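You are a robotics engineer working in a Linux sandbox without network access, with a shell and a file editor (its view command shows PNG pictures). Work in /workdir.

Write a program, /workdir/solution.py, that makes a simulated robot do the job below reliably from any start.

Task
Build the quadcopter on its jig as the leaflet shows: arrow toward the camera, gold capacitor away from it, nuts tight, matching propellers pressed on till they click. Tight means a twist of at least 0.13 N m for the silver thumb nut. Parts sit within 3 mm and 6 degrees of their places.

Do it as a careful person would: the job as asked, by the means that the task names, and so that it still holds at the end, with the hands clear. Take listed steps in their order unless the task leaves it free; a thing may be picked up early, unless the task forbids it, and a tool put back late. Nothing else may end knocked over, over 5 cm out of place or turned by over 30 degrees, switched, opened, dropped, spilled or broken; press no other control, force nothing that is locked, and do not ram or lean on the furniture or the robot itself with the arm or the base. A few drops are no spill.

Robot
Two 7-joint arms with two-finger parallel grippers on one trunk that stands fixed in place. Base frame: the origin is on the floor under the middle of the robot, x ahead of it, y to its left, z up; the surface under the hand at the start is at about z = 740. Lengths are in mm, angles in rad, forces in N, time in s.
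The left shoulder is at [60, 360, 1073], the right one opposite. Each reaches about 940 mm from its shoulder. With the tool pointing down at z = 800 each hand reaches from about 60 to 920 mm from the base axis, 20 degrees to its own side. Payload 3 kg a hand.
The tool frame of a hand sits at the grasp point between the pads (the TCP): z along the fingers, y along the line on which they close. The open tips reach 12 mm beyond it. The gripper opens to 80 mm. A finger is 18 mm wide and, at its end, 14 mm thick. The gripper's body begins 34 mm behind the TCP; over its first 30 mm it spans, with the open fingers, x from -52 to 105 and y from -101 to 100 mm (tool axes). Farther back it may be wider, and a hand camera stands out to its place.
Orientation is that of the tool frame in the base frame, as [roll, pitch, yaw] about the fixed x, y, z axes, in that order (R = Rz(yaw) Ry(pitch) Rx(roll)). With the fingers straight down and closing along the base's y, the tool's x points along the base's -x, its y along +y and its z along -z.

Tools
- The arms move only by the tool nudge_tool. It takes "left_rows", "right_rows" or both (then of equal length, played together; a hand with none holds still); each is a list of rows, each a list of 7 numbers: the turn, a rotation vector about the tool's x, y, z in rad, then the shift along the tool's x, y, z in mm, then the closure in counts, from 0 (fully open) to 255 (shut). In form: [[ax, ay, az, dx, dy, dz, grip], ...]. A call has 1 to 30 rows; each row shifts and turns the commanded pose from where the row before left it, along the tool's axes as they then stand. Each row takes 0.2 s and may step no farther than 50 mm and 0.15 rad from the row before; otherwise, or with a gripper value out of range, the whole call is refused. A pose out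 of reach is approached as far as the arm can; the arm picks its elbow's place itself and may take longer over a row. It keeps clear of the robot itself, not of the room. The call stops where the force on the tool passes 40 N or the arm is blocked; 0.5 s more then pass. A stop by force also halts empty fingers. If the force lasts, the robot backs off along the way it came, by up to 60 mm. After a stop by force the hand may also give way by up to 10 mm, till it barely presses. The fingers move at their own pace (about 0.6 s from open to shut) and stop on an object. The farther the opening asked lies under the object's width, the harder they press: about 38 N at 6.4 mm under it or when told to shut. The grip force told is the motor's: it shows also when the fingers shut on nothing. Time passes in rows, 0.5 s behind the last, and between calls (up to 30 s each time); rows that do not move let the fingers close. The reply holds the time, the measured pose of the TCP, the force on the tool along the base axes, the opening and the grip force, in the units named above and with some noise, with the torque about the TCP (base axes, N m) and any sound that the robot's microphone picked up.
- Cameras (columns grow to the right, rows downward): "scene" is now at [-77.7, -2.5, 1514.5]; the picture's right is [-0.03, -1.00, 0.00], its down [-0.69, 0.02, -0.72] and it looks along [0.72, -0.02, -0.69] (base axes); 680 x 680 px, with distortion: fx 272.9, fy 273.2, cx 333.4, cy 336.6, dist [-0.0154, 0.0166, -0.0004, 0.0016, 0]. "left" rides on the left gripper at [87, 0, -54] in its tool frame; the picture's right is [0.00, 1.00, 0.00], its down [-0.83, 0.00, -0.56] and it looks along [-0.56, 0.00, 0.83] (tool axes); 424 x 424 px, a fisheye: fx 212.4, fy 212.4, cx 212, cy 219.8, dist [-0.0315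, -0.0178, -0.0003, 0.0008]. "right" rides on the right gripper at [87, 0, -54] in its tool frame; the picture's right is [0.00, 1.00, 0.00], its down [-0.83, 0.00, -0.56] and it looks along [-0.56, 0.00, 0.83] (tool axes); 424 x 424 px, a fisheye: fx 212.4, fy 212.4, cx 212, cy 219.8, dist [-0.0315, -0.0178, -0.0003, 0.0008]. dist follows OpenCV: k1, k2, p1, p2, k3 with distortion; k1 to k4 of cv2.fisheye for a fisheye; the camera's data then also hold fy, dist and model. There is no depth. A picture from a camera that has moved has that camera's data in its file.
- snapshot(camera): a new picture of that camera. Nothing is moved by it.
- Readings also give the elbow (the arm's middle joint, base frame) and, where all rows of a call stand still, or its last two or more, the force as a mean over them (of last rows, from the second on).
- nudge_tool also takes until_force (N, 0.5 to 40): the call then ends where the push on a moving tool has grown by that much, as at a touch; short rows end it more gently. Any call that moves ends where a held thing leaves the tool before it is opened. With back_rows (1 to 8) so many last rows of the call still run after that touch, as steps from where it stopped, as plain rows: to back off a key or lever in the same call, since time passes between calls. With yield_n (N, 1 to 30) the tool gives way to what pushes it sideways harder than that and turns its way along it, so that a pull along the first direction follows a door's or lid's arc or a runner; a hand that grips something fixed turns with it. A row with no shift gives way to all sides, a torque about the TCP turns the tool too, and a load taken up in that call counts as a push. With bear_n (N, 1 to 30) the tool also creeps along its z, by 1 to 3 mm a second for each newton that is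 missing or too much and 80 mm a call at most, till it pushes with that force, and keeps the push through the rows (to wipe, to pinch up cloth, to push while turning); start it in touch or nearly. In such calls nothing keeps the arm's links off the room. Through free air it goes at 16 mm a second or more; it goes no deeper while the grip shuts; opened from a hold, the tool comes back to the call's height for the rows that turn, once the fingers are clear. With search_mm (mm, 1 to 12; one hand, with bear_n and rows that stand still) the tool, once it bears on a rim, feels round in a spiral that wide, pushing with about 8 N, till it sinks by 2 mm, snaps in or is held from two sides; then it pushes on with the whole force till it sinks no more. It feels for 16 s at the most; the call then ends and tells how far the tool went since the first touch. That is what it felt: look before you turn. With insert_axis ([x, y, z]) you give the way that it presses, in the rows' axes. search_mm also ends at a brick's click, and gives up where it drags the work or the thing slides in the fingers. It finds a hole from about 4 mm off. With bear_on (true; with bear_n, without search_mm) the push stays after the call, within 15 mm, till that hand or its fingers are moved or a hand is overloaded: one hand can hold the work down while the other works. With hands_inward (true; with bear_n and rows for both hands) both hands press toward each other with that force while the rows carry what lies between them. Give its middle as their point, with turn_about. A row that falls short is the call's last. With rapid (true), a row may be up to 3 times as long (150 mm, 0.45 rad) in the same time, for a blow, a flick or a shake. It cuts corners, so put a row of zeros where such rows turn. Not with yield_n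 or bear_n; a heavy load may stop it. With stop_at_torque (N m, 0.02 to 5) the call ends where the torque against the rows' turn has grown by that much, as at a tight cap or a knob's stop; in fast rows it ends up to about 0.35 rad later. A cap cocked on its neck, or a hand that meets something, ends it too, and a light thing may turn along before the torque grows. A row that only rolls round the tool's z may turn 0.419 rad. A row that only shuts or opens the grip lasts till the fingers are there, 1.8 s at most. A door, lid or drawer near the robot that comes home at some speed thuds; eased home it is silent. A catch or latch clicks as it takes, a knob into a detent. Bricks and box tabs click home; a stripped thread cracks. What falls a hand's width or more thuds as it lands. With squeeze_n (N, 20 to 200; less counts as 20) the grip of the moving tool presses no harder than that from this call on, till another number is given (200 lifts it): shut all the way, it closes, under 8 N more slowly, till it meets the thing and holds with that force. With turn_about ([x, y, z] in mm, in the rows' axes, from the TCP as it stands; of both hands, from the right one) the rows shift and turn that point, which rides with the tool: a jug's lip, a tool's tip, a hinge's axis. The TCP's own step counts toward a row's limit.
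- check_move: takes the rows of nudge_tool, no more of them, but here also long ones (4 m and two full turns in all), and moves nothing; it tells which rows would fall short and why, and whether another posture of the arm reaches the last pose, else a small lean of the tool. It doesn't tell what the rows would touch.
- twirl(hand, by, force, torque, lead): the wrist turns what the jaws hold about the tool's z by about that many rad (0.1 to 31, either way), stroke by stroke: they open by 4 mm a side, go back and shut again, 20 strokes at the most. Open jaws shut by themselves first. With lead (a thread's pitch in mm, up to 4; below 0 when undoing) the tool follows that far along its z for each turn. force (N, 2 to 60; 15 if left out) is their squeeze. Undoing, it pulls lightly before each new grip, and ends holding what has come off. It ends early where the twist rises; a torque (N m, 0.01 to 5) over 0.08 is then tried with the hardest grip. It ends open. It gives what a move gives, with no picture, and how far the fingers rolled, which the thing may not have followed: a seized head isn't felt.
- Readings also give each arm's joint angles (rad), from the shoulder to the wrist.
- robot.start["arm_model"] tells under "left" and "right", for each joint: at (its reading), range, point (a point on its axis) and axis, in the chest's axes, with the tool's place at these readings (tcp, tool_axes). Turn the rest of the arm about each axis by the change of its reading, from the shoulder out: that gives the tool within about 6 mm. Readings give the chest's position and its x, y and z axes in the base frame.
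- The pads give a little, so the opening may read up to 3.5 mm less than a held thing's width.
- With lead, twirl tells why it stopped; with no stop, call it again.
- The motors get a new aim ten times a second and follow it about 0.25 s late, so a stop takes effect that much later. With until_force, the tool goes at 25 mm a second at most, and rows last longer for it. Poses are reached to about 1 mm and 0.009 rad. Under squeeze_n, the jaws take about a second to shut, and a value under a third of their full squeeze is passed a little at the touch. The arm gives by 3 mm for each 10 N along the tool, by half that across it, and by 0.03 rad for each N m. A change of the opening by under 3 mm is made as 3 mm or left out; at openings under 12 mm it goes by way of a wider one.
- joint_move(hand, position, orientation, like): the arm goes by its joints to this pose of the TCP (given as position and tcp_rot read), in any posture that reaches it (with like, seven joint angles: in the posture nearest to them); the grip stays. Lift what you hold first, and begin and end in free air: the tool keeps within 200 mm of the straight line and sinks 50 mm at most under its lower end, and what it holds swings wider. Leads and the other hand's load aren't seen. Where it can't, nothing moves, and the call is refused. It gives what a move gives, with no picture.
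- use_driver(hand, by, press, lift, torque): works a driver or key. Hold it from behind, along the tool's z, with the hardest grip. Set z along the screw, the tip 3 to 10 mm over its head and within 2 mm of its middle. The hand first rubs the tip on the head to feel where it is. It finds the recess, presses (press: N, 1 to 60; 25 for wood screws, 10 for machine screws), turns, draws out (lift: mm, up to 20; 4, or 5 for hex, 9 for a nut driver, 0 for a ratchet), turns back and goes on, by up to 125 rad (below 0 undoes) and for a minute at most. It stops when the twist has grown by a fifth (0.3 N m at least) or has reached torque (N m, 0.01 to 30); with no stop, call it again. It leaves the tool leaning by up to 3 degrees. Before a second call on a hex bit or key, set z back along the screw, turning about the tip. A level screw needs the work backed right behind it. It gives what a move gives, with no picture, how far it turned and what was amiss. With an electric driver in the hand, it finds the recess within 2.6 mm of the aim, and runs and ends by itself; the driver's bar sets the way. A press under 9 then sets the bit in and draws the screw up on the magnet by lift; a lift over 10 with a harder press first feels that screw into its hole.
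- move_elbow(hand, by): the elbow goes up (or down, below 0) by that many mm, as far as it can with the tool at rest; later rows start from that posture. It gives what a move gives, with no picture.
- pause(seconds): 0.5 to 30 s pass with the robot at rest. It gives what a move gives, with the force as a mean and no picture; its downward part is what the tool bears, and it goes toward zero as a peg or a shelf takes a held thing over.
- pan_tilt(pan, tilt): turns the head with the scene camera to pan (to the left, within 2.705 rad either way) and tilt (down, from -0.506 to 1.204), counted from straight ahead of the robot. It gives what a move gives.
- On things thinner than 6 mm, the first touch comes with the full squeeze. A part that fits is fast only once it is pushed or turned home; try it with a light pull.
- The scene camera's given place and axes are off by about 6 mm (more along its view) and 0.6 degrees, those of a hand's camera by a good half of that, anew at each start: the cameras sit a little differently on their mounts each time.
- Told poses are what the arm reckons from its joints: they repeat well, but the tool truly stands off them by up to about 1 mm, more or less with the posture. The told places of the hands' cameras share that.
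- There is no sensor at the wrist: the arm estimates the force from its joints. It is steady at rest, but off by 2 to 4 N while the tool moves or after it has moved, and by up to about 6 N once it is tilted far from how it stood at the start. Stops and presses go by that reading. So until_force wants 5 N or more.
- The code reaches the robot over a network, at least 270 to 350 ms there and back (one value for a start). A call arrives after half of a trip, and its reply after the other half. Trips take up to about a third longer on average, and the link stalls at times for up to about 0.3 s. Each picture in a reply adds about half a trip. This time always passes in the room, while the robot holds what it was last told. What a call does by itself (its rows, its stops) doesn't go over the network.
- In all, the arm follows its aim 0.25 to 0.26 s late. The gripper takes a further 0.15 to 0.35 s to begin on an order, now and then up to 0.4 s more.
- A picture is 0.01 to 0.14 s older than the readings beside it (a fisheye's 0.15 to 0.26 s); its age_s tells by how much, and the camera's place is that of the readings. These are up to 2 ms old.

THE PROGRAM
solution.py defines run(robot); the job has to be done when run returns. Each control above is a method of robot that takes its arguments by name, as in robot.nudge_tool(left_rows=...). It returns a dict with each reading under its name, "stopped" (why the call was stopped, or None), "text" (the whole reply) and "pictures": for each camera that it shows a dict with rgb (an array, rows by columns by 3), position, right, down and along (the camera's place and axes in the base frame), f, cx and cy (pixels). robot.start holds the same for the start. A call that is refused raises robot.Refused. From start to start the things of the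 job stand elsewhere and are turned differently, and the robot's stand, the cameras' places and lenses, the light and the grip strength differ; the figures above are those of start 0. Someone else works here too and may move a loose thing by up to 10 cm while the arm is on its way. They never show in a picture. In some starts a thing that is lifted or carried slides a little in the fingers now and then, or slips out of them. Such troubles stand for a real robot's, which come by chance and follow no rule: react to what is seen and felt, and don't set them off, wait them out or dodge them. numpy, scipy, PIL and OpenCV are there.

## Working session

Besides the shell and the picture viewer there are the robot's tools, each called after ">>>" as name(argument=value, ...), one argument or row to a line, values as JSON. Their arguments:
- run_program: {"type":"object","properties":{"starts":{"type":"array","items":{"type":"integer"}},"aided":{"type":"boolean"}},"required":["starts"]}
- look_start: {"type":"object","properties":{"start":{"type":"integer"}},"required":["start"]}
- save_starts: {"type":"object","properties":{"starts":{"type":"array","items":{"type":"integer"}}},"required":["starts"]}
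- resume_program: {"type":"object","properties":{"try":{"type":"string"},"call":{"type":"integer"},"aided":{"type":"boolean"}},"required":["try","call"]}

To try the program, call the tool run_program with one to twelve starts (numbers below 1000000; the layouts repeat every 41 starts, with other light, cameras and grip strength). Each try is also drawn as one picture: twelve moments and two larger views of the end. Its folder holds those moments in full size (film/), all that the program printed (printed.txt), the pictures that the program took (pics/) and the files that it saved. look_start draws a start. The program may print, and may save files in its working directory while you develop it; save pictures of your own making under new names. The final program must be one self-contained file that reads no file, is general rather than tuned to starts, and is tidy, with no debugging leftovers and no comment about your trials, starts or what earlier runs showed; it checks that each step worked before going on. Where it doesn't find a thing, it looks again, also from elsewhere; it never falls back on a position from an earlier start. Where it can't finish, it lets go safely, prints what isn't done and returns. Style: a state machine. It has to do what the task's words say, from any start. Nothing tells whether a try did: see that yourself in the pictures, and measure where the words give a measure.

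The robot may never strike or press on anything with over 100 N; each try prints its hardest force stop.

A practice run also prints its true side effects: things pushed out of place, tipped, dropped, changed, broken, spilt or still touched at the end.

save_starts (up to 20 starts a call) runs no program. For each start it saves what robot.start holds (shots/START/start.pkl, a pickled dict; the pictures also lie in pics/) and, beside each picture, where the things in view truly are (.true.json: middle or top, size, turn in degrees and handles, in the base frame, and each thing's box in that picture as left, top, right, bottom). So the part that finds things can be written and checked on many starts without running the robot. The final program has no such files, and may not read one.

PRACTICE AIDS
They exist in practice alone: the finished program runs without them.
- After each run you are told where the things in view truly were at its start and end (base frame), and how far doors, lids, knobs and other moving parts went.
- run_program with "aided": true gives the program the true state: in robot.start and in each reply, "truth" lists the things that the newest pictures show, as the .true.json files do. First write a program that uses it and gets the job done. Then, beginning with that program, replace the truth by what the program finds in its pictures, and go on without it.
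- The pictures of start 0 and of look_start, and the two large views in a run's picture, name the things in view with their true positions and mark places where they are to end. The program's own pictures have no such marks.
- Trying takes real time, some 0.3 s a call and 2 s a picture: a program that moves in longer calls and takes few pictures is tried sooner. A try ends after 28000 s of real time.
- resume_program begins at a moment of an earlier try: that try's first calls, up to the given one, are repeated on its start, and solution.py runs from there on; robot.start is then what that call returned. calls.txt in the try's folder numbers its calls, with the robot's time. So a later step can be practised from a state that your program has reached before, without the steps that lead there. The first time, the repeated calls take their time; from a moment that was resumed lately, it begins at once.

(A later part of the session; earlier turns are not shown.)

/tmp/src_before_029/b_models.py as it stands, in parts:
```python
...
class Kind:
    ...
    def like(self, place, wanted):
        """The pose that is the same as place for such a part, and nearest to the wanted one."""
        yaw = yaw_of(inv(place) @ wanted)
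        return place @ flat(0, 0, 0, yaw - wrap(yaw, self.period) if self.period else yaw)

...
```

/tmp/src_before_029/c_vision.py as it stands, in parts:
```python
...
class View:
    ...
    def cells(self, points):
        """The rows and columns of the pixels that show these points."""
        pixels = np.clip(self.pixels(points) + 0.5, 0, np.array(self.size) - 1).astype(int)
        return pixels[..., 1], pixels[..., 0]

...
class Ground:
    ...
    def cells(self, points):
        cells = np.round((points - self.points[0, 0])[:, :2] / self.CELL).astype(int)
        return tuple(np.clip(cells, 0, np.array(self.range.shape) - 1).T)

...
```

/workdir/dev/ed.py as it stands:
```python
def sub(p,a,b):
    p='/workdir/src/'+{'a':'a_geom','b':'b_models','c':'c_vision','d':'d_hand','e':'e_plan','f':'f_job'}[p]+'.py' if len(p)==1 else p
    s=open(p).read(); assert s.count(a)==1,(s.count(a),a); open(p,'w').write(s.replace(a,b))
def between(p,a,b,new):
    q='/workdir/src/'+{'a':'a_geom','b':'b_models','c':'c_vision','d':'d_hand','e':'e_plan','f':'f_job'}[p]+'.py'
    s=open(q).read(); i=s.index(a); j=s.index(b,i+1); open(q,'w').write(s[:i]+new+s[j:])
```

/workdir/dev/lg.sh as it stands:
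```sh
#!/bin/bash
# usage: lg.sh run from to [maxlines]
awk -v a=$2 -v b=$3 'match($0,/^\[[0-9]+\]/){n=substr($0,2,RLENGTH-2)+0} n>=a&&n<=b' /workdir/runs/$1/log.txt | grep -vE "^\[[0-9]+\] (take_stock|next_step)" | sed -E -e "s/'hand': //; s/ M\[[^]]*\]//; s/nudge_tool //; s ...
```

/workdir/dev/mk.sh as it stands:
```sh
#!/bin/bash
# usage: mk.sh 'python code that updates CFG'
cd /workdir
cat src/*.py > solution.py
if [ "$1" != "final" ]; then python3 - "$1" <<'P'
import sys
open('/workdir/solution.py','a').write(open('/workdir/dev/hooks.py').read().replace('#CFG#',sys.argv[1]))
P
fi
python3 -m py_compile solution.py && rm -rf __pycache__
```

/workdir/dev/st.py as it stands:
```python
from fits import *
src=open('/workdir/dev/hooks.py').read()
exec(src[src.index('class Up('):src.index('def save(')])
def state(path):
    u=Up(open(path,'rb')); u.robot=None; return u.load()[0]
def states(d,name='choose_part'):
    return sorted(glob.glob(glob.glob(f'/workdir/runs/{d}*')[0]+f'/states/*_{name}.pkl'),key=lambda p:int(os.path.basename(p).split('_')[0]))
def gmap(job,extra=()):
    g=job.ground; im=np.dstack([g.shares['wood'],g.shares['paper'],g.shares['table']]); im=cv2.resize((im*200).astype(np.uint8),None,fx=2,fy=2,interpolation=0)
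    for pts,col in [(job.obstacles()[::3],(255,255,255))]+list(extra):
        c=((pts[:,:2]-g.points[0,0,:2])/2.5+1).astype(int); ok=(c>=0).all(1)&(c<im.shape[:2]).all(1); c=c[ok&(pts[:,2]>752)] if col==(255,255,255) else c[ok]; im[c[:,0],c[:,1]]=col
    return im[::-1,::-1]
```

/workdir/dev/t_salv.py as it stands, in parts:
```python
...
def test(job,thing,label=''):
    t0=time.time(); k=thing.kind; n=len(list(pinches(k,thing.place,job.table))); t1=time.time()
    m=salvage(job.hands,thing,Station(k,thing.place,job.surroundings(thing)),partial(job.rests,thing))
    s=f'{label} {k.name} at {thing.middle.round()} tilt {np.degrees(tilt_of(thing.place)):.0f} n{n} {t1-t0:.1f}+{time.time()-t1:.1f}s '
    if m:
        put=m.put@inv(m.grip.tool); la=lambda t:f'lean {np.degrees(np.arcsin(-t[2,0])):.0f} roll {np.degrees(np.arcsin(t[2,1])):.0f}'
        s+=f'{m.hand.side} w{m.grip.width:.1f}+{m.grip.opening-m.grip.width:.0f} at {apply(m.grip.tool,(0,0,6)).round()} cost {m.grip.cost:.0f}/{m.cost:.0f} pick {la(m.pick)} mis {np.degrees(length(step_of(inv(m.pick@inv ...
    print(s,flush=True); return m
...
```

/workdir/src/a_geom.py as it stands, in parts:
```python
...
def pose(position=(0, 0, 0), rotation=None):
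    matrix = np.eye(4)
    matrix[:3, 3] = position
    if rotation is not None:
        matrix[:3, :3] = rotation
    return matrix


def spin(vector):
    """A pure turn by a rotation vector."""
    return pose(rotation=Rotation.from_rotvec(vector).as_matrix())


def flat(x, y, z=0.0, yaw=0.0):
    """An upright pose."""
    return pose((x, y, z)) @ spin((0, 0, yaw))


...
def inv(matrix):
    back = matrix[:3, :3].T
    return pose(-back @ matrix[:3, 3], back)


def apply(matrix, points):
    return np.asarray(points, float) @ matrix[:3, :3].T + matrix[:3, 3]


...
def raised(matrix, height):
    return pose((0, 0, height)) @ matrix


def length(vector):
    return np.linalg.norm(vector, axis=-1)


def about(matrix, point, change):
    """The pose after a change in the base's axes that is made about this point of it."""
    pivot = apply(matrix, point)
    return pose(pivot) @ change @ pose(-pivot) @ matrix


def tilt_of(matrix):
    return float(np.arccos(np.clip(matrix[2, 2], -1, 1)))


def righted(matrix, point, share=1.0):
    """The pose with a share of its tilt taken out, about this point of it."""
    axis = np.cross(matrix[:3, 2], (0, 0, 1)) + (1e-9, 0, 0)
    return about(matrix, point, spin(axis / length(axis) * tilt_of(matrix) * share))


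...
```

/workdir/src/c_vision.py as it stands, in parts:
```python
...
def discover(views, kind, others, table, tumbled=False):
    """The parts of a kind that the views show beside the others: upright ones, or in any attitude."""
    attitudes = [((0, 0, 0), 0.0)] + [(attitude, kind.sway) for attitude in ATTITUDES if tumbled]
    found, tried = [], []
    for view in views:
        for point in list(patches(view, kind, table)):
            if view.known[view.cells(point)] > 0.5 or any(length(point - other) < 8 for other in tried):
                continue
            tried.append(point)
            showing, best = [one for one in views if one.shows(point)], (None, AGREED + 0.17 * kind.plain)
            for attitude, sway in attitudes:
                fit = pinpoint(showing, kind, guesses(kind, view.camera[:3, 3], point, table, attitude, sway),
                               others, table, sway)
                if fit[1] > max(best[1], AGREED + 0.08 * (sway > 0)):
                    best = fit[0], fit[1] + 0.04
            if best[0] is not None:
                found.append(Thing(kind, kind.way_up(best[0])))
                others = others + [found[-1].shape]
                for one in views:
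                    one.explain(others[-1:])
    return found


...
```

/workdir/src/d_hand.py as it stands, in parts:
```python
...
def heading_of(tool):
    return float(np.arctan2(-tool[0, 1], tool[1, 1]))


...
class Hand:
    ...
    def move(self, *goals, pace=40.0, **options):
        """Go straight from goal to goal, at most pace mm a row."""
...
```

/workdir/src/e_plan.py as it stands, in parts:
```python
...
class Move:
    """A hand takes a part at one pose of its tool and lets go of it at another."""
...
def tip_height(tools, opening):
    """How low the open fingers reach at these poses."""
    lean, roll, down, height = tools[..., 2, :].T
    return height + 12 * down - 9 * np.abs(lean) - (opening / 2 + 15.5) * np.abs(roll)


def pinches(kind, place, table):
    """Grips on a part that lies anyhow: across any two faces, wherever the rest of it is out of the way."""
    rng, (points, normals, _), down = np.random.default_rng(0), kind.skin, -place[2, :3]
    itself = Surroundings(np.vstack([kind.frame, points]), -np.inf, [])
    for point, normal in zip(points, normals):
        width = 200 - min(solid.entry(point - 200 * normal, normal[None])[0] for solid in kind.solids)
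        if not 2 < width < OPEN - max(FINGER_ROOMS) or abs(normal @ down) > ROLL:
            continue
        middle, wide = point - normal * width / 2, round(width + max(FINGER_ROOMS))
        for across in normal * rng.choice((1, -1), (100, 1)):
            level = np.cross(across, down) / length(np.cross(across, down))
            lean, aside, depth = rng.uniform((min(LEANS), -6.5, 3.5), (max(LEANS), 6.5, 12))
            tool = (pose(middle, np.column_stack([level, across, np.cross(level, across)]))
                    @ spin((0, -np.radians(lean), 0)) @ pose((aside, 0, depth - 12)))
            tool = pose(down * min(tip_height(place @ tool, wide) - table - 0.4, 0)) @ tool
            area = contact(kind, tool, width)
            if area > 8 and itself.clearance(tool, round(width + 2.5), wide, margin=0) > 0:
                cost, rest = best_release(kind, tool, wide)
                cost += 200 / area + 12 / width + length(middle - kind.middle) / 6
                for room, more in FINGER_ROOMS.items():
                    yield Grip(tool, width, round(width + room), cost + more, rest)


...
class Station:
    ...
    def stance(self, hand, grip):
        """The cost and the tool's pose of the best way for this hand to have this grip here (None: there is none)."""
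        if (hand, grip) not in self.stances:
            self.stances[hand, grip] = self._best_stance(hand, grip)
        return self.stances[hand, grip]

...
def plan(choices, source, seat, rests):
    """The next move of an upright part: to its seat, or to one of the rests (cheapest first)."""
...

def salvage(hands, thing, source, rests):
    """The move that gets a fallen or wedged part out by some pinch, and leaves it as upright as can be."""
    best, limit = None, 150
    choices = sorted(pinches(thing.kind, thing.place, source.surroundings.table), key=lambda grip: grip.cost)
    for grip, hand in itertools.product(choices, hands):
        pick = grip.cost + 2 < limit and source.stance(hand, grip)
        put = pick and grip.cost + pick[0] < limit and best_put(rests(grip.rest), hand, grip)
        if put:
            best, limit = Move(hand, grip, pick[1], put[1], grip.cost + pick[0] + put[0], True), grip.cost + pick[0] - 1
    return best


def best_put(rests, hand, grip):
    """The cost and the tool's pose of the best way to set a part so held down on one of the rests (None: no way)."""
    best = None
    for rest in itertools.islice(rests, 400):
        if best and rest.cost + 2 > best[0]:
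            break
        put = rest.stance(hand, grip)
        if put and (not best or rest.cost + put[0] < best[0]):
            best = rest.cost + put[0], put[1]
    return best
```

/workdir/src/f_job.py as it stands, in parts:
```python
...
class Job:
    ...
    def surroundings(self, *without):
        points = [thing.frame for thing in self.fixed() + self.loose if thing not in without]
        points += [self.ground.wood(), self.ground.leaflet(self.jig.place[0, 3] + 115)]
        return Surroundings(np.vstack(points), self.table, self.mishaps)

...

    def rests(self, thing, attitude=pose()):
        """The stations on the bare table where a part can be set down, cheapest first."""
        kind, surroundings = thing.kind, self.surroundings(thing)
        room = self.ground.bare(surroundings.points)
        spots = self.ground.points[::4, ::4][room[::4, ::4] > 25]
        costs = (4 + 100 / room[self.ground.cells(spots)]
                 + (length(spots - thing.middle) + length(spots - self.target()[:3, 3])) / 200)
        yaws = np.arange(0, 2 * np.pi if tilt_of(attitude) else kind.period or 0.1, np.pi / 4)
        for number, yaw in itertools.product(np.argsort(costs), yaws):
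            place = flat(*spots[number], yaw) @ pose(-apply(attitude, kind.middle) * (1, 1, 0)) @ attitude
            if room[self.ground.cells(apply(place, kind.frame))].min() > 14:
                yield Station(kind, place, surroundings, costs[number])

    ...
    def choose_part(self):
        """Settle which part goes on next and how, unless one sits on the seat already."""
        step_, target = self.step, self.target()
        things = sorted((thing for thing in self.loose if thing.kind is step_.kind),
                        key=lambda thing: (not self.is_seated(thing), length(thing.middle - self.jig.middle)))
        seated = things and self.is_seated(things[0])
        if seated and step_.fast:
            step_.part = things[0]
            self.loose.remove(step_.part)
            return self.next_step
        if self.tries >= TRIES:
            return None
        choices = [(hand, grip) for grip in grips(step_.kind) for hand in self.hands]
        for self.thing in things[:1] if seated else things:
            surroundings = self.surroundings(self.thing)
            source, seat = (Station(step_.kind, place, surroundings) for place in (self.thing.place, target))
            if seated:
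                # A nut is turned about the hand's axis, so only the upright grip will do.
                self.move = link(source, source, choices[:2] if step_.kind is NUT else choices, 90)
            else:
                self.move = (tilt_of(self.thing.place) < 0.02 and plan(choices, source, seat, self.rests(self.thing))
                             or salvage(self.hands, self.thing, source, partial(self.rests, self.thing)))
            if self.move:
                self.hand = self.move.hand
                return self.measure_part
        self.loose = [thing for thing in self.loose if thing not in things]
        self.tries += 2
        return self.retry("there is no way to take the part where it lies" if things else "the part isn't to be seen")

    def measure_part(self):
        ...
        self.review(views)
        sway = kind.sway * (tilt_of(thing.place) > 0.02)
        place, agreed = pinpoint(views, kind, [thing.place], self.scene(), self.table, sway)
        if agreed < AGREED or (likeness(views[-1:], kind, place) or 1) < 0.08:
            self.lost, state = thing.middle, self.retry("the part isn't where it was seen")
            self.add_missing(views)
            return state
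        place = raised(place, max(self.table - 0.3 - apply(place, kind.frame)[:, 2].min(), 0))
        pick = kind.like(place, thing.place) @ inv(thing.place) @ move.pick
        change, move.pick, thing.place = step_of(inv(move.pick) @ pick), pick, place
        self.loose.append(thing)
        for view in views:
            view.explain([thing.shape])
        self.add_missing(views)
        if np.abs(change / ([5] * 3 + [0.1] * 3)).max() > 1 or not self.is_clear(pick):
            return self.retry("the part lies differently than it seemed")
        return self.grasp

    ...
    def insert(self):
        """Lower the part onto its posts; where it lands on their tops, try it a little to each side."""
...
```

```bash
cd /workdir && export OMP_NUM_THREADS=1 && python3 - <<'P'
import sys; sys.path.insert(0,'dev')
from ed import *
sub('e',"""    for point, normal in zip(points, normals):
        width = 200""","""    for point, normal in zip(points, normals):
        normal = unit(normal - down * np.clip(normal @ down, -0.12, 0.12))
        width = 200""")
sub('e',"level = np.cross(across, down) / length(np.cross(across, down))","level = unit(np.cross(across, down))")
sub('a','''def about(matrix''','''def unit(vector):
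    return vector / length(vector)


def about(matrix''')
sub('a',"""    axis = np.cross(matrix[:3, 2], (0, 0, 1)) + (1e-9, 0, 0)
    return about(matrix, point, spin(axis / length(axis) * tilt_of(matrix) * share))""","""    return about(matrix, point, spin(unit(np.cross(matrix[:3, 2], (0, 0, 1)) + (1e-9, 0, 0)) * tilt_of(matrix)))""")
sub('a',"""def righted(matrix, point, share=1.0):
    \"\"\"The pose with a share of its tilt taken out""","""def righted(matrix, point):
    \"\"\"The pose with its tilt taken out""")
P
grep -n "righted(" src/*.py; dev/mk.sh ""; cd dev; python3 t_salv.py 031_start87; python3 t_s2.py
```

```text
src/a_geom.py:80:def righted(matrix, point):
src/f_job.py:85:        thing = Thing(kind, righted(place, kind.middle))
236 red sleeve at [ 747. -205.  745.] tilt 87 n5246 2.8+5.9s right w30.1+13 at [-4. -2. 15.] cost 55/64 pick lean 7 roll 0 mis 0 put lean 0 roll -0 [ 752. -140.  756.] tilt 87 fall 0
271 red sleeve at [ 750. -139.  744.] tilt 89 n5322 2.5+2.5s right w11.5+13 at [ 5.  1. 22.] cost 24/32 pick lean 17 roll -0 mis 0 put lean -55 roll -0 [ 750. -147.  768.] tilt 17 fall -0
303 red sleeve at [ 751. -141.  747.] tilt 96 n5434 2.8+2.9s right w11.5+13 at [ 2. -2. 11.] cost 10/21 pick lean 30 roll -0 mis 0 put lean -55 roll -1 [ 750. -148.  763.] tilt 179 fall 0
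339 red sleeve at [ 743. -131.  744.] tilt 90 n6794 3.2+3.2s right w11.2+13 at [-2. -5. 12.] cost 25/34 pick lean 20 roll -0 mis 0 put lean -55 roll 0 [ 750. -149.  764.] tilt 164 fall 0
404 red sleeve at [ 732. -130.  745.] tilt 89 n6650 2.9+4.8s right w11.4+13 at [-2. -0. 18.] cost 40/49 pick lean 3 roll -0 mis 0 put lean -55 roll -0 [ 750. -145.  763.] tilt 31 fall 0
437 red sleeve at [ 606. -213.  745.] tilt 90 n7816 3.2+3.2s right w11.3+13 at [-5.  3. 24.] cost 19/29 pick lean -47 roll 0 mis 0 put lean 40 roll 1 [ 741. -143.  770.] tilt 3 fall -0
476 red sleeve at [ 752. -123.  745.] tilt 90 n6022 2.7+2.8s right w11.5+13 at [ 4.  1. 13.] cost 24/33 pick lean 18 roll -0 mis 0 put lean -55 roll -0 [ 750. -149.  763.] tilt 163 fall 0
 thumb nut at [590.  -0. 748.] tilt 180 n16908 5.9+9.1s left w18.2+13 at [1. 0. 4.] cost 68/77 pick lean -49 roll -0 mis 0 put lean 30 roll -0 [583.   0. 759.] tilt 101 fall 3
 thumb nut at [593.  -7. 749.] tilt 90 n7006 5.4+6.5s right w18.0+13 at [ 0.  2. 12.] cost 37/48 pick lean 13 roll -0 mis 0 put lean -50 roll 0 [587. -17. 758.] tilt 27 fall 0
 thumb nut at [587.   7. 749.] tilt 90 n7006 5.3+6.8s left w18.1+13 at [ 0. -0.  7.] cost 24/35 pick lean 18 roll -0 mis 0 put lean -55 roll -0 [587.  17. 761.] tilt 17 fall 9
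 red sleeve at [602. -10. 746.] tilt 90 n9564 3.7+3.9s right w11.3+13 at [-0.  5.  7.] cost 14/25 pick lean -49 roll 0 mis 0 put lean 40 roll -0 [581. -20. 768.] tilt 179 fall 0
 green motor arm at [588.  -1. 754.] tilt 90 n11224 8.4+8.6s left w26.7+13 at [ 0. -0. 17.] cost 47/58 pick lean 3 roll -10 mis 0 put lean -55 roll -6 [574.  51. 765.] tilt 32 fall 0
 green motor arm at [600.   1. 754.] tilt 141 n1706 5.0+5.1s left w27.2+13 at [-0.  0. 19.] cost 66/77 pick lean 17 roll 4 mis 0 put lean -55 roll 6 [616.  68. 773.] tilt 69 fall 0
 green motor arm at [590.   6. 745.] tilt 167 n6680 6.2+7.2s left w15.3+13 at [-43.  -0.  -2.] cost 66/77 pick lean -50 roll -0 mis 0 put lean 55 roll 11 [569.  11. 802.] tilt 61 fall 0
 green propeller at [600.  -2. 749.] tilt 90 n1022 1.4+1.7s right w18.9+13 at [-1.  0.  9.] cost 51/62 pick lean 18 roll -0 mis 0 put lean -5 roll -30 [587.   2. 771.] tilt 60 fall 0
 green propeller at [590.   2. 751.] tilt 168 n1226 1.8+2.4s left w17.1+13 at [-2.  0.  4.] cost 68/79 pick lean -41 roll -0 mis 0 put lean 55 roll -11 [600.  23. 801.] tilt 71 fall 0
 green propeller at [594.  -1. 750.] tilt 153 n124 1.4+2.4s right w17.2+13 at [ 2. -0. -2.] cost 72/87 pick lean -42 roll 17 mis 0 put lean 40 roll 23 [576. -26. 781.] tilt 77 fall 0
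 speed controller at [594.   2. 745.] tilt 180 n820 3.5+8.0s left w41.9+13 at [1. 0. 2.] cost 76/89 pick lean 8 roll 0 mis 0 put lean -55 roll 11 [584.  -2. 772.] tilt 115 fall 0
 flight controller at [590.  -0. 745.] tilt 180 n1406 4.3+4.7s left w39.1+13 at [-7.  0.  2.] cost 74/83 pick lean 8 roll 0 mis 0 put lean -55 roll 0 [586.   0. 770.] tilt 117 fall 0
 top plate at [590.  -2. 751.] tilt 162 n0 1.8+1.6s 
```

```bash
cd /workdir && export OMP_NUM_THREADS=1 && python3 - <<'P'
import sys; sys.path.insert(0,'dev')
from ed import *
sub('f',"""    def rests(self, thing, attitude=pose()):
        \"\"\"The stations on the bare table where a part can be set down, cheapest first.\"\"\"""","""    def rests(self, thing, attitude=pose(), roominess=100):
        \"\"\"The stations on the bare table where a part can be set down, cheapest first.\"\"\"""")
sub('f',"(4 + 100 / room[","(4 + roominess / room[")
sub('f',"""            else:
                self.move = (tilt_of(self.thing.place) < 0.02 and plan(choices, source, seat, self.rests(self.thing))
                             or salvage(self.hands, self.thing, source, partial(self.rests, self.thing)))
""","""            else:
                self.move = tilt_of(self.thing.place) < 0.02 and plan(choices, source, seat, self.rests(self.thing))
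                self.move = self.move or salvage(self.hands, self.thing, source,
                                                 partial(self.rests, self.thing, roominess=1500))
""")
sub('f',"""        pick = kind.like(place, thing.place) @ inv(thing.place) @ move.pick
""","""        pick = kind.like(place, thing.place) @ inv(thing.place) @ move.pick
        # The hand keeps its slant, and its fingers stay over the table.
        pick[:3, :3] = (flat(0, 0, 0, heading_of(pick) - heading_of(move.pick)) @ move.pick)[:3, :3]
        pick = raised(pick, max(self.table - 0.3 - tip_height(pick, move.grip.opening), 0))
""")
sub('/workdir/dev/t_salv.py',"partial(job.rests,thing)","partial(job.rests,thing,roominess=1500)")
P
dev/mk.sh ""; cd dev; python3 t_salv.py 031_start87 028_start83 028_start88; cd ..; dev/mk.sh "CFG.update(auto=['028_start87'], drop='True', spin=(0.6,0.9), stop=\"name=='tighten' or first and first.part\")"
```

```text
Still running in the background as job /tmp/bash_jobs.1000/1866232903d0 (pid 8994).
```

>>> resume_program(
  try="028_start87",
  call=291,
  aided=true,
)

```text
start 87: the program ran to its end; ended at 666 s after 45 calls; force stops 0; side effects: none; picture: runs/032_start87/film.png
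truly, at the start (base frame, mm): orange motor arm middle [638.0, 448.0, 778.0], turned -2.0 degrees; green motor arm middle [635.0, 388.0, 778.0], turned -2.0 degrees; orange motor arm middle [630.0, 269.0, 778.0], turned -2.0 degrees; green motor arm middle [633.0, 329.0, 778.0], turned -2.0 degrees; speed controller middle [815.0, -273.0, 763.0], turned -93.0 degrees; flight controller middle [901.0, -278.0, 763.0], turned -93.0 degrees; top plate middle [855.0, -401.0, 765.0], turned -93.0 degrees; red sleeve middle [732.0, -254.0, 763.0], turned -93.0 degrees; red sleeve middle [729.0, -314.0, 763.0], turned -93.0 degrees; red sleeve middle [726.0, -374.0, 763.0], turned -93.0 degrees; red sleeve middle [723.0, -434.0, 763.0], turned -93.0 degrees; small orange propeller middle [895.0, 349.0, 750.0], turned 1.0 degrees; small green propeller middle [807.0, 434.0, 750.0], turned 29.0 degrees; small orange propeller middle [910.0, 161.0, 750.0], turned 16.0 degrees; small green propeller middle [756.0, 152.0, 750.0], turned -29.0 degrees; silver thumb nut middle [667.0, -251.0, 755.0], turned 177.0 degrees
truly, at the end (base frame, mm): orange motor arm middle [697.0, 53.0, 779.0], turned 135.0 degrees; green motor arm middle [697.0, -54.0, 779.0], turned -135.0 degrees; orange motor arm middle [804.0, -55.0, 779.0], turned -45.0 degrees; green motor arm middle [804.0, 53.0, 779.0], turned 45.0 degrees; speed controller middle [754.0, -1.0, 774.0], turned -90.0 degrees; flight controller middle [750.0, -1.0, 783.0], turned -90.0 degrees; top plate middle [855.0, -401.0, 765.0], turned -93.0 degrees; red sleeve middle [782.0, 31.0, 784.0], turned -97.0 degrees; red sleeve middle [782.0, -33.0, 784.0], turned -109.0 degrees; red sleeve middle [718.0, -32.0, 784.0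], turned -75.0 degrees; red sleeve middle [723.0, -435.0, 763.0], turned -93.0 degrees; small orange propeller middle [895.0, 349.0, 750.0], turned 1.0 degrees; small green propeller middle [807.0, 434.0, 750.0], turned 29.0 degrees; small orange propeller middle [910.0, 161.0, 750.0], turned 16.0 degrees; small green propeller middle [756.0, 152.0, 750.0], turned -29.0 degrees; silver thumb nut middle [667.0, -252.0, 755.0], turned 177.0 degrees
The left camera doesn't make out the jig.
Not done: far left motor arm, far right motor arm, near right motor arm, near left motor arm, speed controller, flight controller, far left sleeve, far right sleeve, near right sleeve, near left sleeve, top plate, far left nut, far right nut, near right nut, near left nut, far right propeller, near right propeller, near left propeller, far left propeller
```

```bash
cd /workdir; W=190 dev/lg.sh 032_start87 290 600 400 | grep -v "refine\|red sleeve \[.*tilt 0\|uf: 7.0} ->.*{}$" | head -60
```

```text
(no output)
```

```bash
cat /tmp/bash_jobs.1000/1866232903d0/stdout; ps aux | grep t_salv | head -3
```

```text
236 red sleeve at [ 747. -205.  745.] tilt 87 n5246 2.6+639.5s 
agent     9191  0.0  0.0   4320  2680 ?        S    02:50   0:00 grep t_salv
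```

```bash
kill -- -$(cat /tmp/bash_jobs.1000/1866232903d0/pid); cd /workdir && export OMP_NUM_THREADS=1 && python3 - <<'P'
import sys; sys.path.insert(0,'dev')
from ed import *
sub('f',"""        spots = self.ground.points[::4, ::4][room[::4, ::4] > 25]
        costs = (4 + roominess / room[self.ground.cells(spots)]
""","""        spots = self.ground.points[::4, ::4][room[::4, ::4] > 25]
        spots = spots[np.min([length((spots - hand.shoulder)[:, :2]) for hand in self.hands], axis=0) < 770]
        costs = (4 + roominess / np.minimum(room[self.ground.cells(spots)], 120)
""")
between('e',"def salvage(","def best_put(",'''def salvage(hands, thing, source, rests):
    """The move that gets a fallen or wedged part out by some pinch, and leaves it as upright as can be."""
    choices = sorted(pinches(thing.kind, thing.place, source.surroundings.table), key=lambda grip: grip.cost)
    picks = ((hand, grip, source.stance(hand, grip)) for grip in choices for hand in hands)
    picks = itertools.islice((pick for pick in picks if pick[2]), 40)
    for hand, grip, (cost, pick) in sorted(picks, key=lambda pick: pick[1].cost + pick[2][0]):
        put = best_put(rests(grip.rest), hand, grip)
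        if put:
            return Move(hand, grip, pick, put[1], grip.cost + cost + put[0], True)
    return None


''')
P
dev/mk.sh ""; cd dev; timeout 500 python3 t_salv.py 031_start87 028_start83 028_start88
```

```text
236 red sleeve at [ 747. -205.  745.] tilt 87 n5246 2.8+6.0s right w30.1+13 at [-4. -3. 15.] cost 55/81 pick lean -9 roll -0 mis 0 put lean 0 roll 0 [ 747. -140.  756.] tilt 87 fall 0
271 red sleeve at [ 750. -139.  744.] tilt 89 n5322 2.5+2.6s right w11.5+13 at [ 5.  1. 22.] cost 24/49 pick lean 17 roll -0 mis 0 put lean -55 roll -0 [ 750. -147.  768.] tilt 17 fall -0
303 red sleeve at [ 751. -141.  747.] tilt 96 n5434 2.8+3.0s right w11.5+13 at [ 2. -3. 10.] cost 11/35 pick lean -46 roll -0 mis 0 put lean 35 roll 1 [ 744. -142.  766.] tilt 177 fall 0
339 red sleeve at [ 743. -131.  744.] tilt 90 n6794 3.2+3.4s right w11.2+13 at [-2. -5. 12.] cost 25/50 pick lean 20 roll -0 mis 0 put lean -55 roll 0 [ 750. -149.  764.] tilt 164 fall 0
404 red sleeve at [ 732. -130.  745.] tilt 89 n6650 2.9+5.1s right w11.4+13 at [-2. -0. 19.] cost 40/65 pick lean 1 roll -0 mis 0 put lean -55 roll -0 [ 750. -144.  764.] tilt 33 fall 0
437 red sleeve at [ 606. -213.  745.] tilt 90 n7816 3.1+3.5s right w11.4+13 at [-4.  3. 17.] cost 19/47 pick lean 30 roll -0 mis 0 put lean -55 roll 0 [ 683. -567.  762.] tilt 4 fall 0
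476 red sleeve at [ 752. -123.  745.] tilt 90 n6022 2.5+2.8s right w11.5+13 at [ 4.  1. 13.] cost 24/49 pick lean 18 roll -0 mis 0 put lean -55 roll -0 [ 750. -149.  763.] tilt 163 fall 0
234 red sleeve at [ 722. -103.  755.] tilt 0 n33914 8.5+9.9s right w11.5+13 at [-2.  4. 17.] cost 7/29 pick lean 1 roll 0 mis 0 put lean 0 roll -0 [ 754. -501.  763.] tilt 1 fall -0
183 orange motor arm at [695.  55. 815.] tilt 13 n6410 6.3+6.0s left w15.3+13 at [-44.  -0.   4.] cost 11/36 pick lean 18 roll -0 mis 0 put lean 0 roll -0 [624. 540. 757.] tilt 5 fall 0
369 red sleeve at [773. -29. 783.] tilt 2 n33234 8.3+41.0s left w11.5+13 at [ 4.  0. 21.] cost 8/38 pick lean 16 roll -1 mis 0 put lean 15 roll 0 [632. 541. 768.] tilt 1 fall 0
389 red sleeve at [ 750. -120.  756.] tilt 0 n33914 7.9+9.1s right w11.5+13 at [-1.  2. 10.] cost 7/31 pick lean -0 roll -0 mis 0 put lean -0 roll -0 [ 753. -139.  757.] tilt 0 fall -0
495 red sleeve at [ 704. -364.  766.] tilt 16 n13842 7.2+219.0s 
```

```bash
cd /workdir && W=170 dev/lg.sh 028_start88 369 560 400 | grep -v "refine\|uf: 7.0} ->.*{}$" | head -70
```

```text
[369] choose_part far right sleeve
 plan right grip [ 1.66 0. -27.61 0. -12. 0. ] open 13 cost 20.4 ASIDE [ 748.82 -121.18 768.63] twist 52 spare 44
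[369] measure_part far right sleeve
[377] grasp far right sleeve
 held [0.47 0.13 1.36 0.29 0.05 0.08] gap 10.5
[382] set_down far right sleeve
[389] choose_part far right sleeve
 plan right grip [ 0.56 0. -26.6 0. -4. 0. ] open 13 cost 5.8 twist -27 spare 81
[389] measure_part far right sleeve
[395] grasp far right sleeve
 held [ 0.04 0.01 0.05 0.02 -0.1 -0.1 ] gap 10.5
[400] carry far right sleeve
[401] align far right sleeve
 part vs seat [-0.63 0.09 48.77 -0.01 0. 0. ] held [-0.64 0.02 3.86 0.01 -5.3 -0.09]
[403] insert far right sleeve
 #404 {uf: 7.0} -> p[779.7, -32.1, 841.8] F[-0.1, -0.7, 0.9] g10.5/35.9 {'stopped': 'r9 changed'
 #405 {uf: 7.0} -> p[780.1, -31.9, 841.8] F[-0.3, -0.4, 0.9] g10.5/36.4 {'stopped': 'r5 changed'
 #406 {uf: 7.0} -> p[780.0, -32.0, 841.8] F[-0.5, -0.4, 0.8] g10.5/35.7 {'stopped': 'r5 changed'
 #411 {uf: 7.0} -> p[778.2, -31.1, 841.8] F[-0.7, 0.6, 0.5] g10.5/36.2 {'stopped': 'r9 changed'
 #412 {uf: 7.0} -> p[778.5, -31.0, 841.8] F[-0.8, 0.4, 0.7] g10.5/36.0 {'stopped': 'r4 changed'
 #413 {uf: 7.0} -> p[778.2, -31.0, 841.8] F[-0.9, 0.3, 0.1] g10.5/36.2 {'stopped': 'r5 changed'
 #418 {uf: 7.0} -> p[780.6, -32.0, 841.5] F[-1.1, -0.5, 1.4] g10.5/36.2 {'stopped': 'r8 changed'
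 #419 {uf: 7.0} -> p[780.8, -32.0, 841.5] F[-0.8, -0.5, 1.5] g10.5/36.3 {'stopped': 'r5 changed'
 #420 {uf: 7.0} -> p[780.7, -31.9, 841.5] F[-0.8, -0.3, 1.4] g10.5/36.1 {'stopped': 'r5 changed'
 #425 {uf: 7.0} -> p[780.3, -30.5, 841.6] F[-1.2, -0.7, 1.8] g10.5/36.1 {'stopped': 'r8 changed'
 #426 {uf: 7.0} -> p[780.3, -30.5, 841.6] F[-1.5, -0.7, 1.7] g10.5/36.0 {'stopped': 'r5 changed'
 #427 {uf: 7.0} -> p[780.3, -30.5, 841.5] F[-0.6, -0.4, 2.1] g10.5/36.2 {'stopped': 'r5 changed'
 #432 {uf: 7.0} -> p[779.8, -32.5, 841.6] F[-0.8, -0.9, 0.1] g10.5/36.2 {'stopped': 'r9 changed'
 #433 {uf: 7.0} -> p[779.8, -32.4, 841.6] F[-0.5, -0.7, 0.1] g10.5/36.0 {'stopped': 'r5 changed'
 #434 {uf: 7.0} -> p[779.7, -32.3, 841.6] F[0.1, -0.8, 0.8] g10.5/35.7 {'stopped': 'r4 changed'
 #437 {uf: 7.0} -> p[776.8, -31.2, 841.8] F[0.0, -0.2, 0.8] g10.5/36.0 {'stopped': 'r9 changed'
 #438 {uf: 7.0} -> p[773.7, -29.8, 800.1] F[-5.3, 1.5, 1.0] g10.5/36.3 {'stopped': 'r30 change'
 part vs seat [-6.39 0.53 0.57 0.04 0.12 -0. ] held [-0.64 0.02 3.86 0.01 -5.3 -0.09]
[438] let_go far right sleeve
[440] inspect far right sleeve
 PRINT far right sleeve: the part doesn't seem to sit on its seat
[441] search far right sleeve
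 red sleeve [ 702.02 -365.52 747.96 89.76] tilt 0
 red sleeve [ 698.48 -425.08 746.72 153.92] tilt 0
 red sleeve [771.25 -29.71 767.69 96.22] tilt 0
[454] choose_part far right sleeve
 PRINT far right sleeve: there is no way to take the part where it lies
[454] search far right sleeve
 red sleeve [771.22 -29.53 767.72 88.88] tilt 0
 red sleeve [ 705.84 -359.73 751.59 -81.98] tilt 16
 red sleeve [ 698.61 -425.29 747.34 134.31] tilt 0
 red sleeve [ 702.6 -365.56 747.73 -135.51] tilt 1
[495] choose_part far right sleeve
 plan left grip [ 2.87 0. -28.43 0. -21. 0. ] open 13 cost 13.4 twist -3 spare 57
[495] measure_part far right sleeve
[502] grasp far right sleeve
 held [ 0.63 0.09 0.61 0.11 0.2 -0.24] gap 11.2
[507] carry far right sleeve
[511] align far right sleeve
 part vs seat [-0.01 0.17 48.98 0.25 -0.16 0. ] held [ 0.35 0.15 0.24 -0. 0.06 -0.08]
[514] insert far right sleeve
 part vs seat [ 0.97 -0.12 -0.01 0.25 -0.28 0. ] held [ 0.35 0.15 0.24 -0. 0.06 -0.08]
[516] let_go far right sleeve
[518] inspect far right sleeve
[519] choose_part far right sleeve
[519] choose_part near right sleeve
 plan right grip [ -0. 0. -26. 0. 0. 0.] open 13 cost 3.7 twist -5 spare 157
[519] measure_part near right sleeve
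[530] grasp near right sleeve
 held [ 0.06 -0.02 -0.08 -0.03 -0. -0.09] gap 11.2
[535] carry near right sleeve
[537] align near right sleeve
 part vs seat [ 0.15 -0.46 48.72 -0.11 0.06 0. ] held [-0.08 -0.21 -0.21 0.19 0.05 -0.07]
[540] insert near right sleeve
 part vs seat [ 0.63 -0.18 0.12 -0.11 0.06 0. ] held [-0.08 -0.21 -0.21 0.19 0.05 -0.07]
```

```bash
cd /workdir && export OMP_NUM_THREADS=1 && python3 - <<'P'
import sys; sys.path.insert(0,'dev')
from ed import *
sub('f',"roominess=1500","roominess=3000")
sub('c',"""            if best[0] is not None:
""","""            if best[0] is not None and all(length(apply(best[0], kind.middle) - one.middle) > 8 for one in found):
""")
P
sed -i 's/roominess=1500/roominess=3000/' dev/t_salv.py; dev/mk.sh "CFG.update(auto=['028_start87'], drop='True', spin=(0.6,0.9), stop=\"name=='tighten' or first and first.part\")"
```

```text
(no output)
```

>>> resume_program(
  try="028_start87",
  call=291,
  aided=true,
)

```text
start 87: the program ran to its end; ended at 763 s after 83 calls; force stops 0; side effects: none; picture: runs/033_start87/film.png
truly, at the start (base frame, mm): orange motor arm middle [638.0, 448.0, 778.0], turned -2.0 degrees; green motor arm middle [635.0, 388.0, 778.0], turned -2.0 degrees; orange motor arm middle [630.0, 269.0, 778.0], turned -2.0 degrees; green motor arm middle [633.0, 329.0, 778.0], turned -2.0 degrees; speed controller middle [815.0, -273.0, 763.0], turned -93.0 degrees; flight controller middle [901.0, -278.0, 763.0], turned -93.0 degrees; top plate middle [855.0, -401.0, 765.0], turned -93.0 degrees; red sleeve middle [732.0, -254.0, 763.0], turned -93.0 degrees; red sleeve middle [729.0, -314.0, 763.0], turned -93.0 degrees; red sleeve middle [726.0, -374.0, 763.0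], turned -93.0 degrees; red sleeve middle [723.0, -434.0, 763.0], turned -93.0 degrees; small orange propeller middle [895.0, 349.0, 750.0], turned 1.0 degrees; small green propeller middle [807.0, 434.0, 750.0], turned 29.0 degrees; small orange propeller middle [910.0, 161.0, 750.0], turned 16.0 degrees; small green propeller middle [756.0, 152.0, 750.0], turned -29.0 degrees; silver thumb nut middle [667.0, -251.0, 755.0], turned 177.0 degrees
truly, at the end (base frame, mm): orange motor arm middle [697.0, 53.0, 779.0], turned 135.0 degrees; green motor arm middle [697.0, -54.0, 779.0], turned -135.0 degrees; orange motor arm middle [804.0, -55.0, 779.0], turned -45.0 degrees; green motor arm middle [804.0, 53.0, 779.0], turned 45.0 degrees; speed controller middle [754.0, -1.0, 774.0], turned -90.0 degrees; flight controller middle [750.0, -1.0, 783.0], turned -90.0 degrees; top plate middle [857.0, -400.0, 765.0], turned -92.0 degrees; red sleeve middle [782.0, 31.0, 784.0], turned -97.0 degrees; red sleeve middle [782.0, -33.0, 784.0], turned -110.0 degrees; red sleeve middle [718.0, -32.0, 784.0], turned -75.0 degrees; red sleeve middle [719.0, 31.0, 784.0], turned 107.0 degrees; small orange propeller middle [895.0, 349.0, 750.0], turned 1.0 degrees; small green propeller middle [807.0, 434.0, 750.0], turned 29.0 degrees; small orange propeller middle [910.0, 161.0, 750.0], turned 16.0 degrees; small green propeller middle [756.0, 152.0, 750.0], turned -29.0 degrees; silver thumb nut middle [670.0, -251.0, 755.0], turned 177.0 degrees
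near left sleeve: the part slipped out of the fingers
```

```bash
cd /workdir; cat > dev/sl.sh <<'E'
#!/bin/bash
# short log of the newest (or given) run
r=${1:-$(ls /workdir/runs | tail -1)}
W=${W:-150} /workdir/dev/lg.sh $r ${2:-0} 9999 9999 | grep -v "refine\|\] *tilt 0$\|uf: 7.0} ->.*{}$\|\] measure_part\|\] grasp\|\] let_go\|\] choose_part\|\] recover\|DROPPED" | head -${3:-60}
E
chmod +x dev/sl.sh; dev/sl.sh
```

```text
AUTO (0.0, '028_start87', 291)
 plan right grip [ -0. 0. -26. 0. 0. 0.] open 13 cost 4.3 twist -7 spare 132
 held [-0.22 -0.02 -0.26 -0.03 0.11 -0.1 ] gap 11.3
[301] carry near left sleeve
 INDUCED DROP at row 1 of 8 [ 721.32 -411.88 895.5 ]
 PRINT near left sleeve: the part slipped out of the fingers
[307] search near left sleeve
 red sleeve [ 680.39 -406.47 752.39 -85.41] tilt 89
 plan right grip [ -2. 9.03 -14.46 45.29 56.53 -67.92] open 6 cost 72.7 ASIDE [ 650.01 -550.84 761.34] twist 50 spare 236
 held [ 1.61 -0.02 0.95 -0.15 -0.86 0.08] gap 10.4
[332] set_down near left sleeve
[337] search near left sleeve
 plan right grip [ -0. 0. -26. 0. 0. 0.] open 13 cost 4.3 twist -6 spare 175
 held [-0.09 0.04 -0.15 0.09 0. -0.02] gap 11.0
[365] carry near left sleeve
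[367] align near left sleeve
 part vs seat [ 0.06 0.5 48.57 0.01 0.09 -0. ] held [ 0.28 0.04 0.57 -0.02 -0. -0.02]
[369] insert near left sleeve
 part vs seat [ 0.27 0.52 -0.43 0.01 0.09 -0. ] held [ 0.28 0.04 0.57 -0.02 -0. -0.02]
[373] inspect near left sleeve
```

>>> resume_program(
  try="028_start87",
  call=314,
  aided=true,
)

```text
start 87: the program ran to its end; ended at 725 s after 53 calls; force stops 0; side effects: none; picture: runs/034_start87/film.png
truly, at the start (base frame, mm): orange motor arm middle [638.0, 448.0, 778.0], turned -2.0 degrees; green motor arm middle [635.0, 388.0, 778.0], turned -2.0 degrees; orange motor arm middle [630.0, 269.0, 778.0], turned -2.0 degrees; green motor arm middle [633.0, 329.0, 778.0], turned -2.0 degrees; speed controller middle [815.0, -273.0, 763.0], turned -93.0 degrees; flight controller middle [901.0, -278.0, 763.0], turned -93.0 degrees; top plate middle [855.0, -401.0, 765.0], turned -93.0 degrees; red sleeve middle [732.0, -254.0, 763.0], turned -93.0 degrees; red sleeve middle [729.0, -314.0, 763.0], turned -93.0 degrees; red sleeve middle [726.0, -374.0, 763.0], turned -93.0 degrees; red sleeve middle [723.0, -434.0, 763.0], turned -93.0 degrees; small orange propeller middle [895.0, 349.0, 750.0], turned 1.0 degrees; small green propeller middle [807.0, 434.0, 750.0], turned 29.0 degrees; small orange propeller middle [910.0, 161.0, 750.0], turned 16.0 degrees; small green propeller middle [756.0, 152.0, 750.0], turned -29.0 degrees; silver thumb nut middle [667.0, -251.0, 755.0], turned 177.0 degrees
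truly, at the end (base frame, mm): orange motor arm middle [697.0, 53.0, 779.0], turned 135.0 degrees; green motor arm middle [697.0, -54.0, 779.0], turned -135.0 degrees; orange motor arm middle [804.0, -55.0, 779.0], turned -45.0 degrees; green motor arm middle [804.0, 53.0, 779.0], turned 45.0 degrees; speed controller middle [754.0, -1.0, 774.0], turned -90.0 degrees; flight controller middle [750.0, -1.0, 783.0], turned -90.0 degrees; top plate middle [751.0, -1.0, 806.0], turned -90.0 degrees; red sleeve middle [782.0, 31.0, 784.0], turned -97.0 degrees; red sleeve middle [782.0, -33.0, 784.0], turned -110.0 degrees; red sleeve middle [718.0, -33.0, 784.0], turned -75.0 degrees; red sleeve middle [718.0, 31.0, 784.0], turned -108.0 degrees; small orange propeller middle [895.0, 349.0, 750.0], turned 1.0 degrees; small green propeller middle [807.0, 434.0, 750.0], turned 29.0 degrees; small orange propeller middle [910.0, 161.0, 750.0], turned 16.0 degrees; small green propeller middle [756.0, 152.0, 750.0], turned -29.0 degrees; silver thumb nut middle [667.0, -252.0, 755.0], turned 177.0 degrees
top plate: the part slipped out of the fingers
```

>>> resume_program(
  try="028_start87",
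  call=475,
  aided=true,
)

```text
start 87: the program ran to its end; ended at 1602 s after 109 calls; force stops 0; side effects: quad nut3 is still touched; picture: runs/035_start87/film.png
truly, at the start (base frame, mm): orange motor arm middle [638.0, 448.0, 778.0], turned -2.0 degrees; green motor arm middle [635.0, 388.0, 778.0], turned -2.0 degrees; orange motor arm middle [630.0, 269.0, 778.0], turned -2.0 degrees; green motor arm middle [633.0, 329.0, 778.0], turned -2.0 degrees; speed controller middle [815.0, -273.0, 763.0], turned -93.0 degrees; flight controller middle [901.0, -278.0, 763.0], turned -93.0 degrees; top plate middle [855.0, -401.0, 765.0], turned -93.0 degrees; red sleeve middle [732.0, -254.0, 763.0], turned -93.0 degrees; red sleeve middle [729.0, -314.0, 763.0], turned -93.0 degrees; red sleeve middle [726.0, -374.0, 763.0], turned -93.0 degrees; red sleeve middle [723.0, -434.0, 763.0], turned -93.0 degrees; small orange propeller middle [895.0, 349.0, 750.0], turned 1.0 degrees; small green propeller middle [807.0, 434.0, 750.0], turned 29.0 degrees; small orange propeller middle [910.0, 161.0, 750.0], turned 16.0 degrees; small green propeller middle [756.0, 152.0, 750.0], turned -29.0 degrees; silver thumb nut middle [667.0, -251.0, 755.0], turned 177.0 degrees
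truly, at the end (base frame, mm): orange motor arm middle [698.0, 54.0, 780.0], turned 133.0 degrees; green motor arm middle [696.0, -54.0, 779.0], turned -135.0 degrees; orange motor arm middle [804.0, -54.0, 780.0], turned -45.0 degrees; green motor arm middle [804.0, 53.0, 779.0], turned 44.0 degrees; speed controller middle [754.0, 0.0, 774.0], turned -90.0 degrees; flight controller middle [750.0, 0.0, 783.0], turned -90.0 degrees; top plate middle [750.0, 0.0, 806.0], turned -91.0 degrees; red sleeve middle [782.0, -32.0, 784.0], turned -110.0 degrees; red sleeve middle [718.0, -33.0, 784.0], turned -75.0 degrees; red sleeve middle [718.0, 32.0, 784.0], turned -110.0 degrees; small orange propeller middle [895.0, 349.0, 750.0], turned 1.0 degrees; small orange propeller middle [910.0, 161.0, 750.0], turned 16.0 degrees; small green propeller middle [756.0, 152.0, 750.0], turned -29.0 degrees; silver thumb nut middle [782.0, 31.0, 809.0], turned 154.0 degrees; silver thumb nut middle [782.0, -33.0, 809.0], turned 131.0 degrees; silver thumb nut middle [718.0, -32.0, 809.0], turned 159.0 degrees
near left nut: the part slipped out of the fingers
near left nut: the fingers didn't get round the part as they should
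```

>>> resume_program(
  try="028_start87",
  call=147,
  aided=true,
)

```text
start 87: the program ran to its end; ended at 885 s after 187 calls; force stops 0; side effects: none; picture: runs/036_start87/film.png
truly, at the start (base frame, mm): orange motor arm middle [638.0, 448.0, 778.0], turned -2.0 degrees; green motor arm middle [635.0, 388.0, 778.0], turned -2.0 degrees; orange motor arm middle [630.0, 269.0, 778.0], turned -2.0 degrees; green motor arm middle [633.0, 329.0, 778.0], turned -2.0 degrees; speed controller middle [815.0, -273.0, 763.0], turned -93.0 degrees; flight controller middle [901.0, -278.0, 763.0], turned -93.0 degrees; top plate middle [855.0, -401.0, 765.0], turned -93.0 degrees; red sleeve middle [732.0, -254.0, 763.0], turned -93.0 degrees; red sleeve middle [729.0, -314.0, 763.0], turned -93.0 degrees; red sleeve middle [726.0, -374.0, 763.0], turned -93.0 degrees; red sleeve middle [723.0, -434.0, 763.0], turned -93.0 degrees; small orange propeller middle [895.0, 349.0, 750.0], turned 1.0 degrees; small green propeller middle [807.0, 434.0, 750.0], turned 29.0 degrees; small orange propeller middle [910.0, 161.0, 750.0], turned 16.0 degrees; small green propeller middle [756.0, 152.0, 750.0], turned -29.0 degrees; silver thumb nut middle [667.0, -251.0, 755.0], turned 177.0 degrees
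truly, at the end (base frame, mm): orange motor arm middle [557.0, 362.0, 758.0], turned -20.0 degrees; green motor arm middle [697.0, -54.0, 779.0], turned -135.0 degrees; orange motor arm middle [804.0, -55.0, 779.0], turned -45.0 degrees; green motor arm middle [804.0, 53.0, 779.0], turned 45.0 degrees; speed controller middle [815.0, -273.0, 763.0], turned -93.0 degrees; flight controller middle [901.0, -278.0, 763.0], turned -93.0 degrees; top plate middle [855.0, -401.0, 765.0], turned -93.0 degrees; red sleeve middle [732.0, -254.0, 763.0], turned -93.0 degrees; red sleeve middle [729.0, -314.0, 763.0], turned -93.0 degrees; red sleeve middle [726.0, -374.0, 763.0], turned -93.0 degrees; red sleeve middle [723.0, -434.0, 763.0], turned -93.0 degrees; small orange propeller middle [895.0, 349.0, 750.0], turned 1.0 degrees; small green propeller middle [807.0, 434.0, 750.0], turned 29.0 degrees; small orange propeller middle [910.0, 161.0, 750.0], turned 16.0 degrees; small green propeller middle [756.0, 152.0, 750.0], turned -29.0 degrees; silver thumb nut middle [667.0, -251.0, 755.0], turned 177.0 degrees
near left motor arm: the part slipped out of the fingers
near left motor arm: the part isn't where it was seen
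near left motor arm: the part isn't where it was seen
near left motor arm: the part isn't where it was seen
near left motor arm: the part isn't where it was seen
near left motor arm: the part isn't where it was seen
near left motor arm: the part isn't where it was seen
near left motor arm: the part isn't where it was seen
near left motor arm: the part isn't where it was seen
Not done: near left motor arm, speed controller, flight controller, far left sleeve, far right sleeve, near right sleeve, near left sleeve, top plate, far left nut, far right nut, near right nut, near left nut, far right propeller, near right propeller, near left propeller, far left propeller
```

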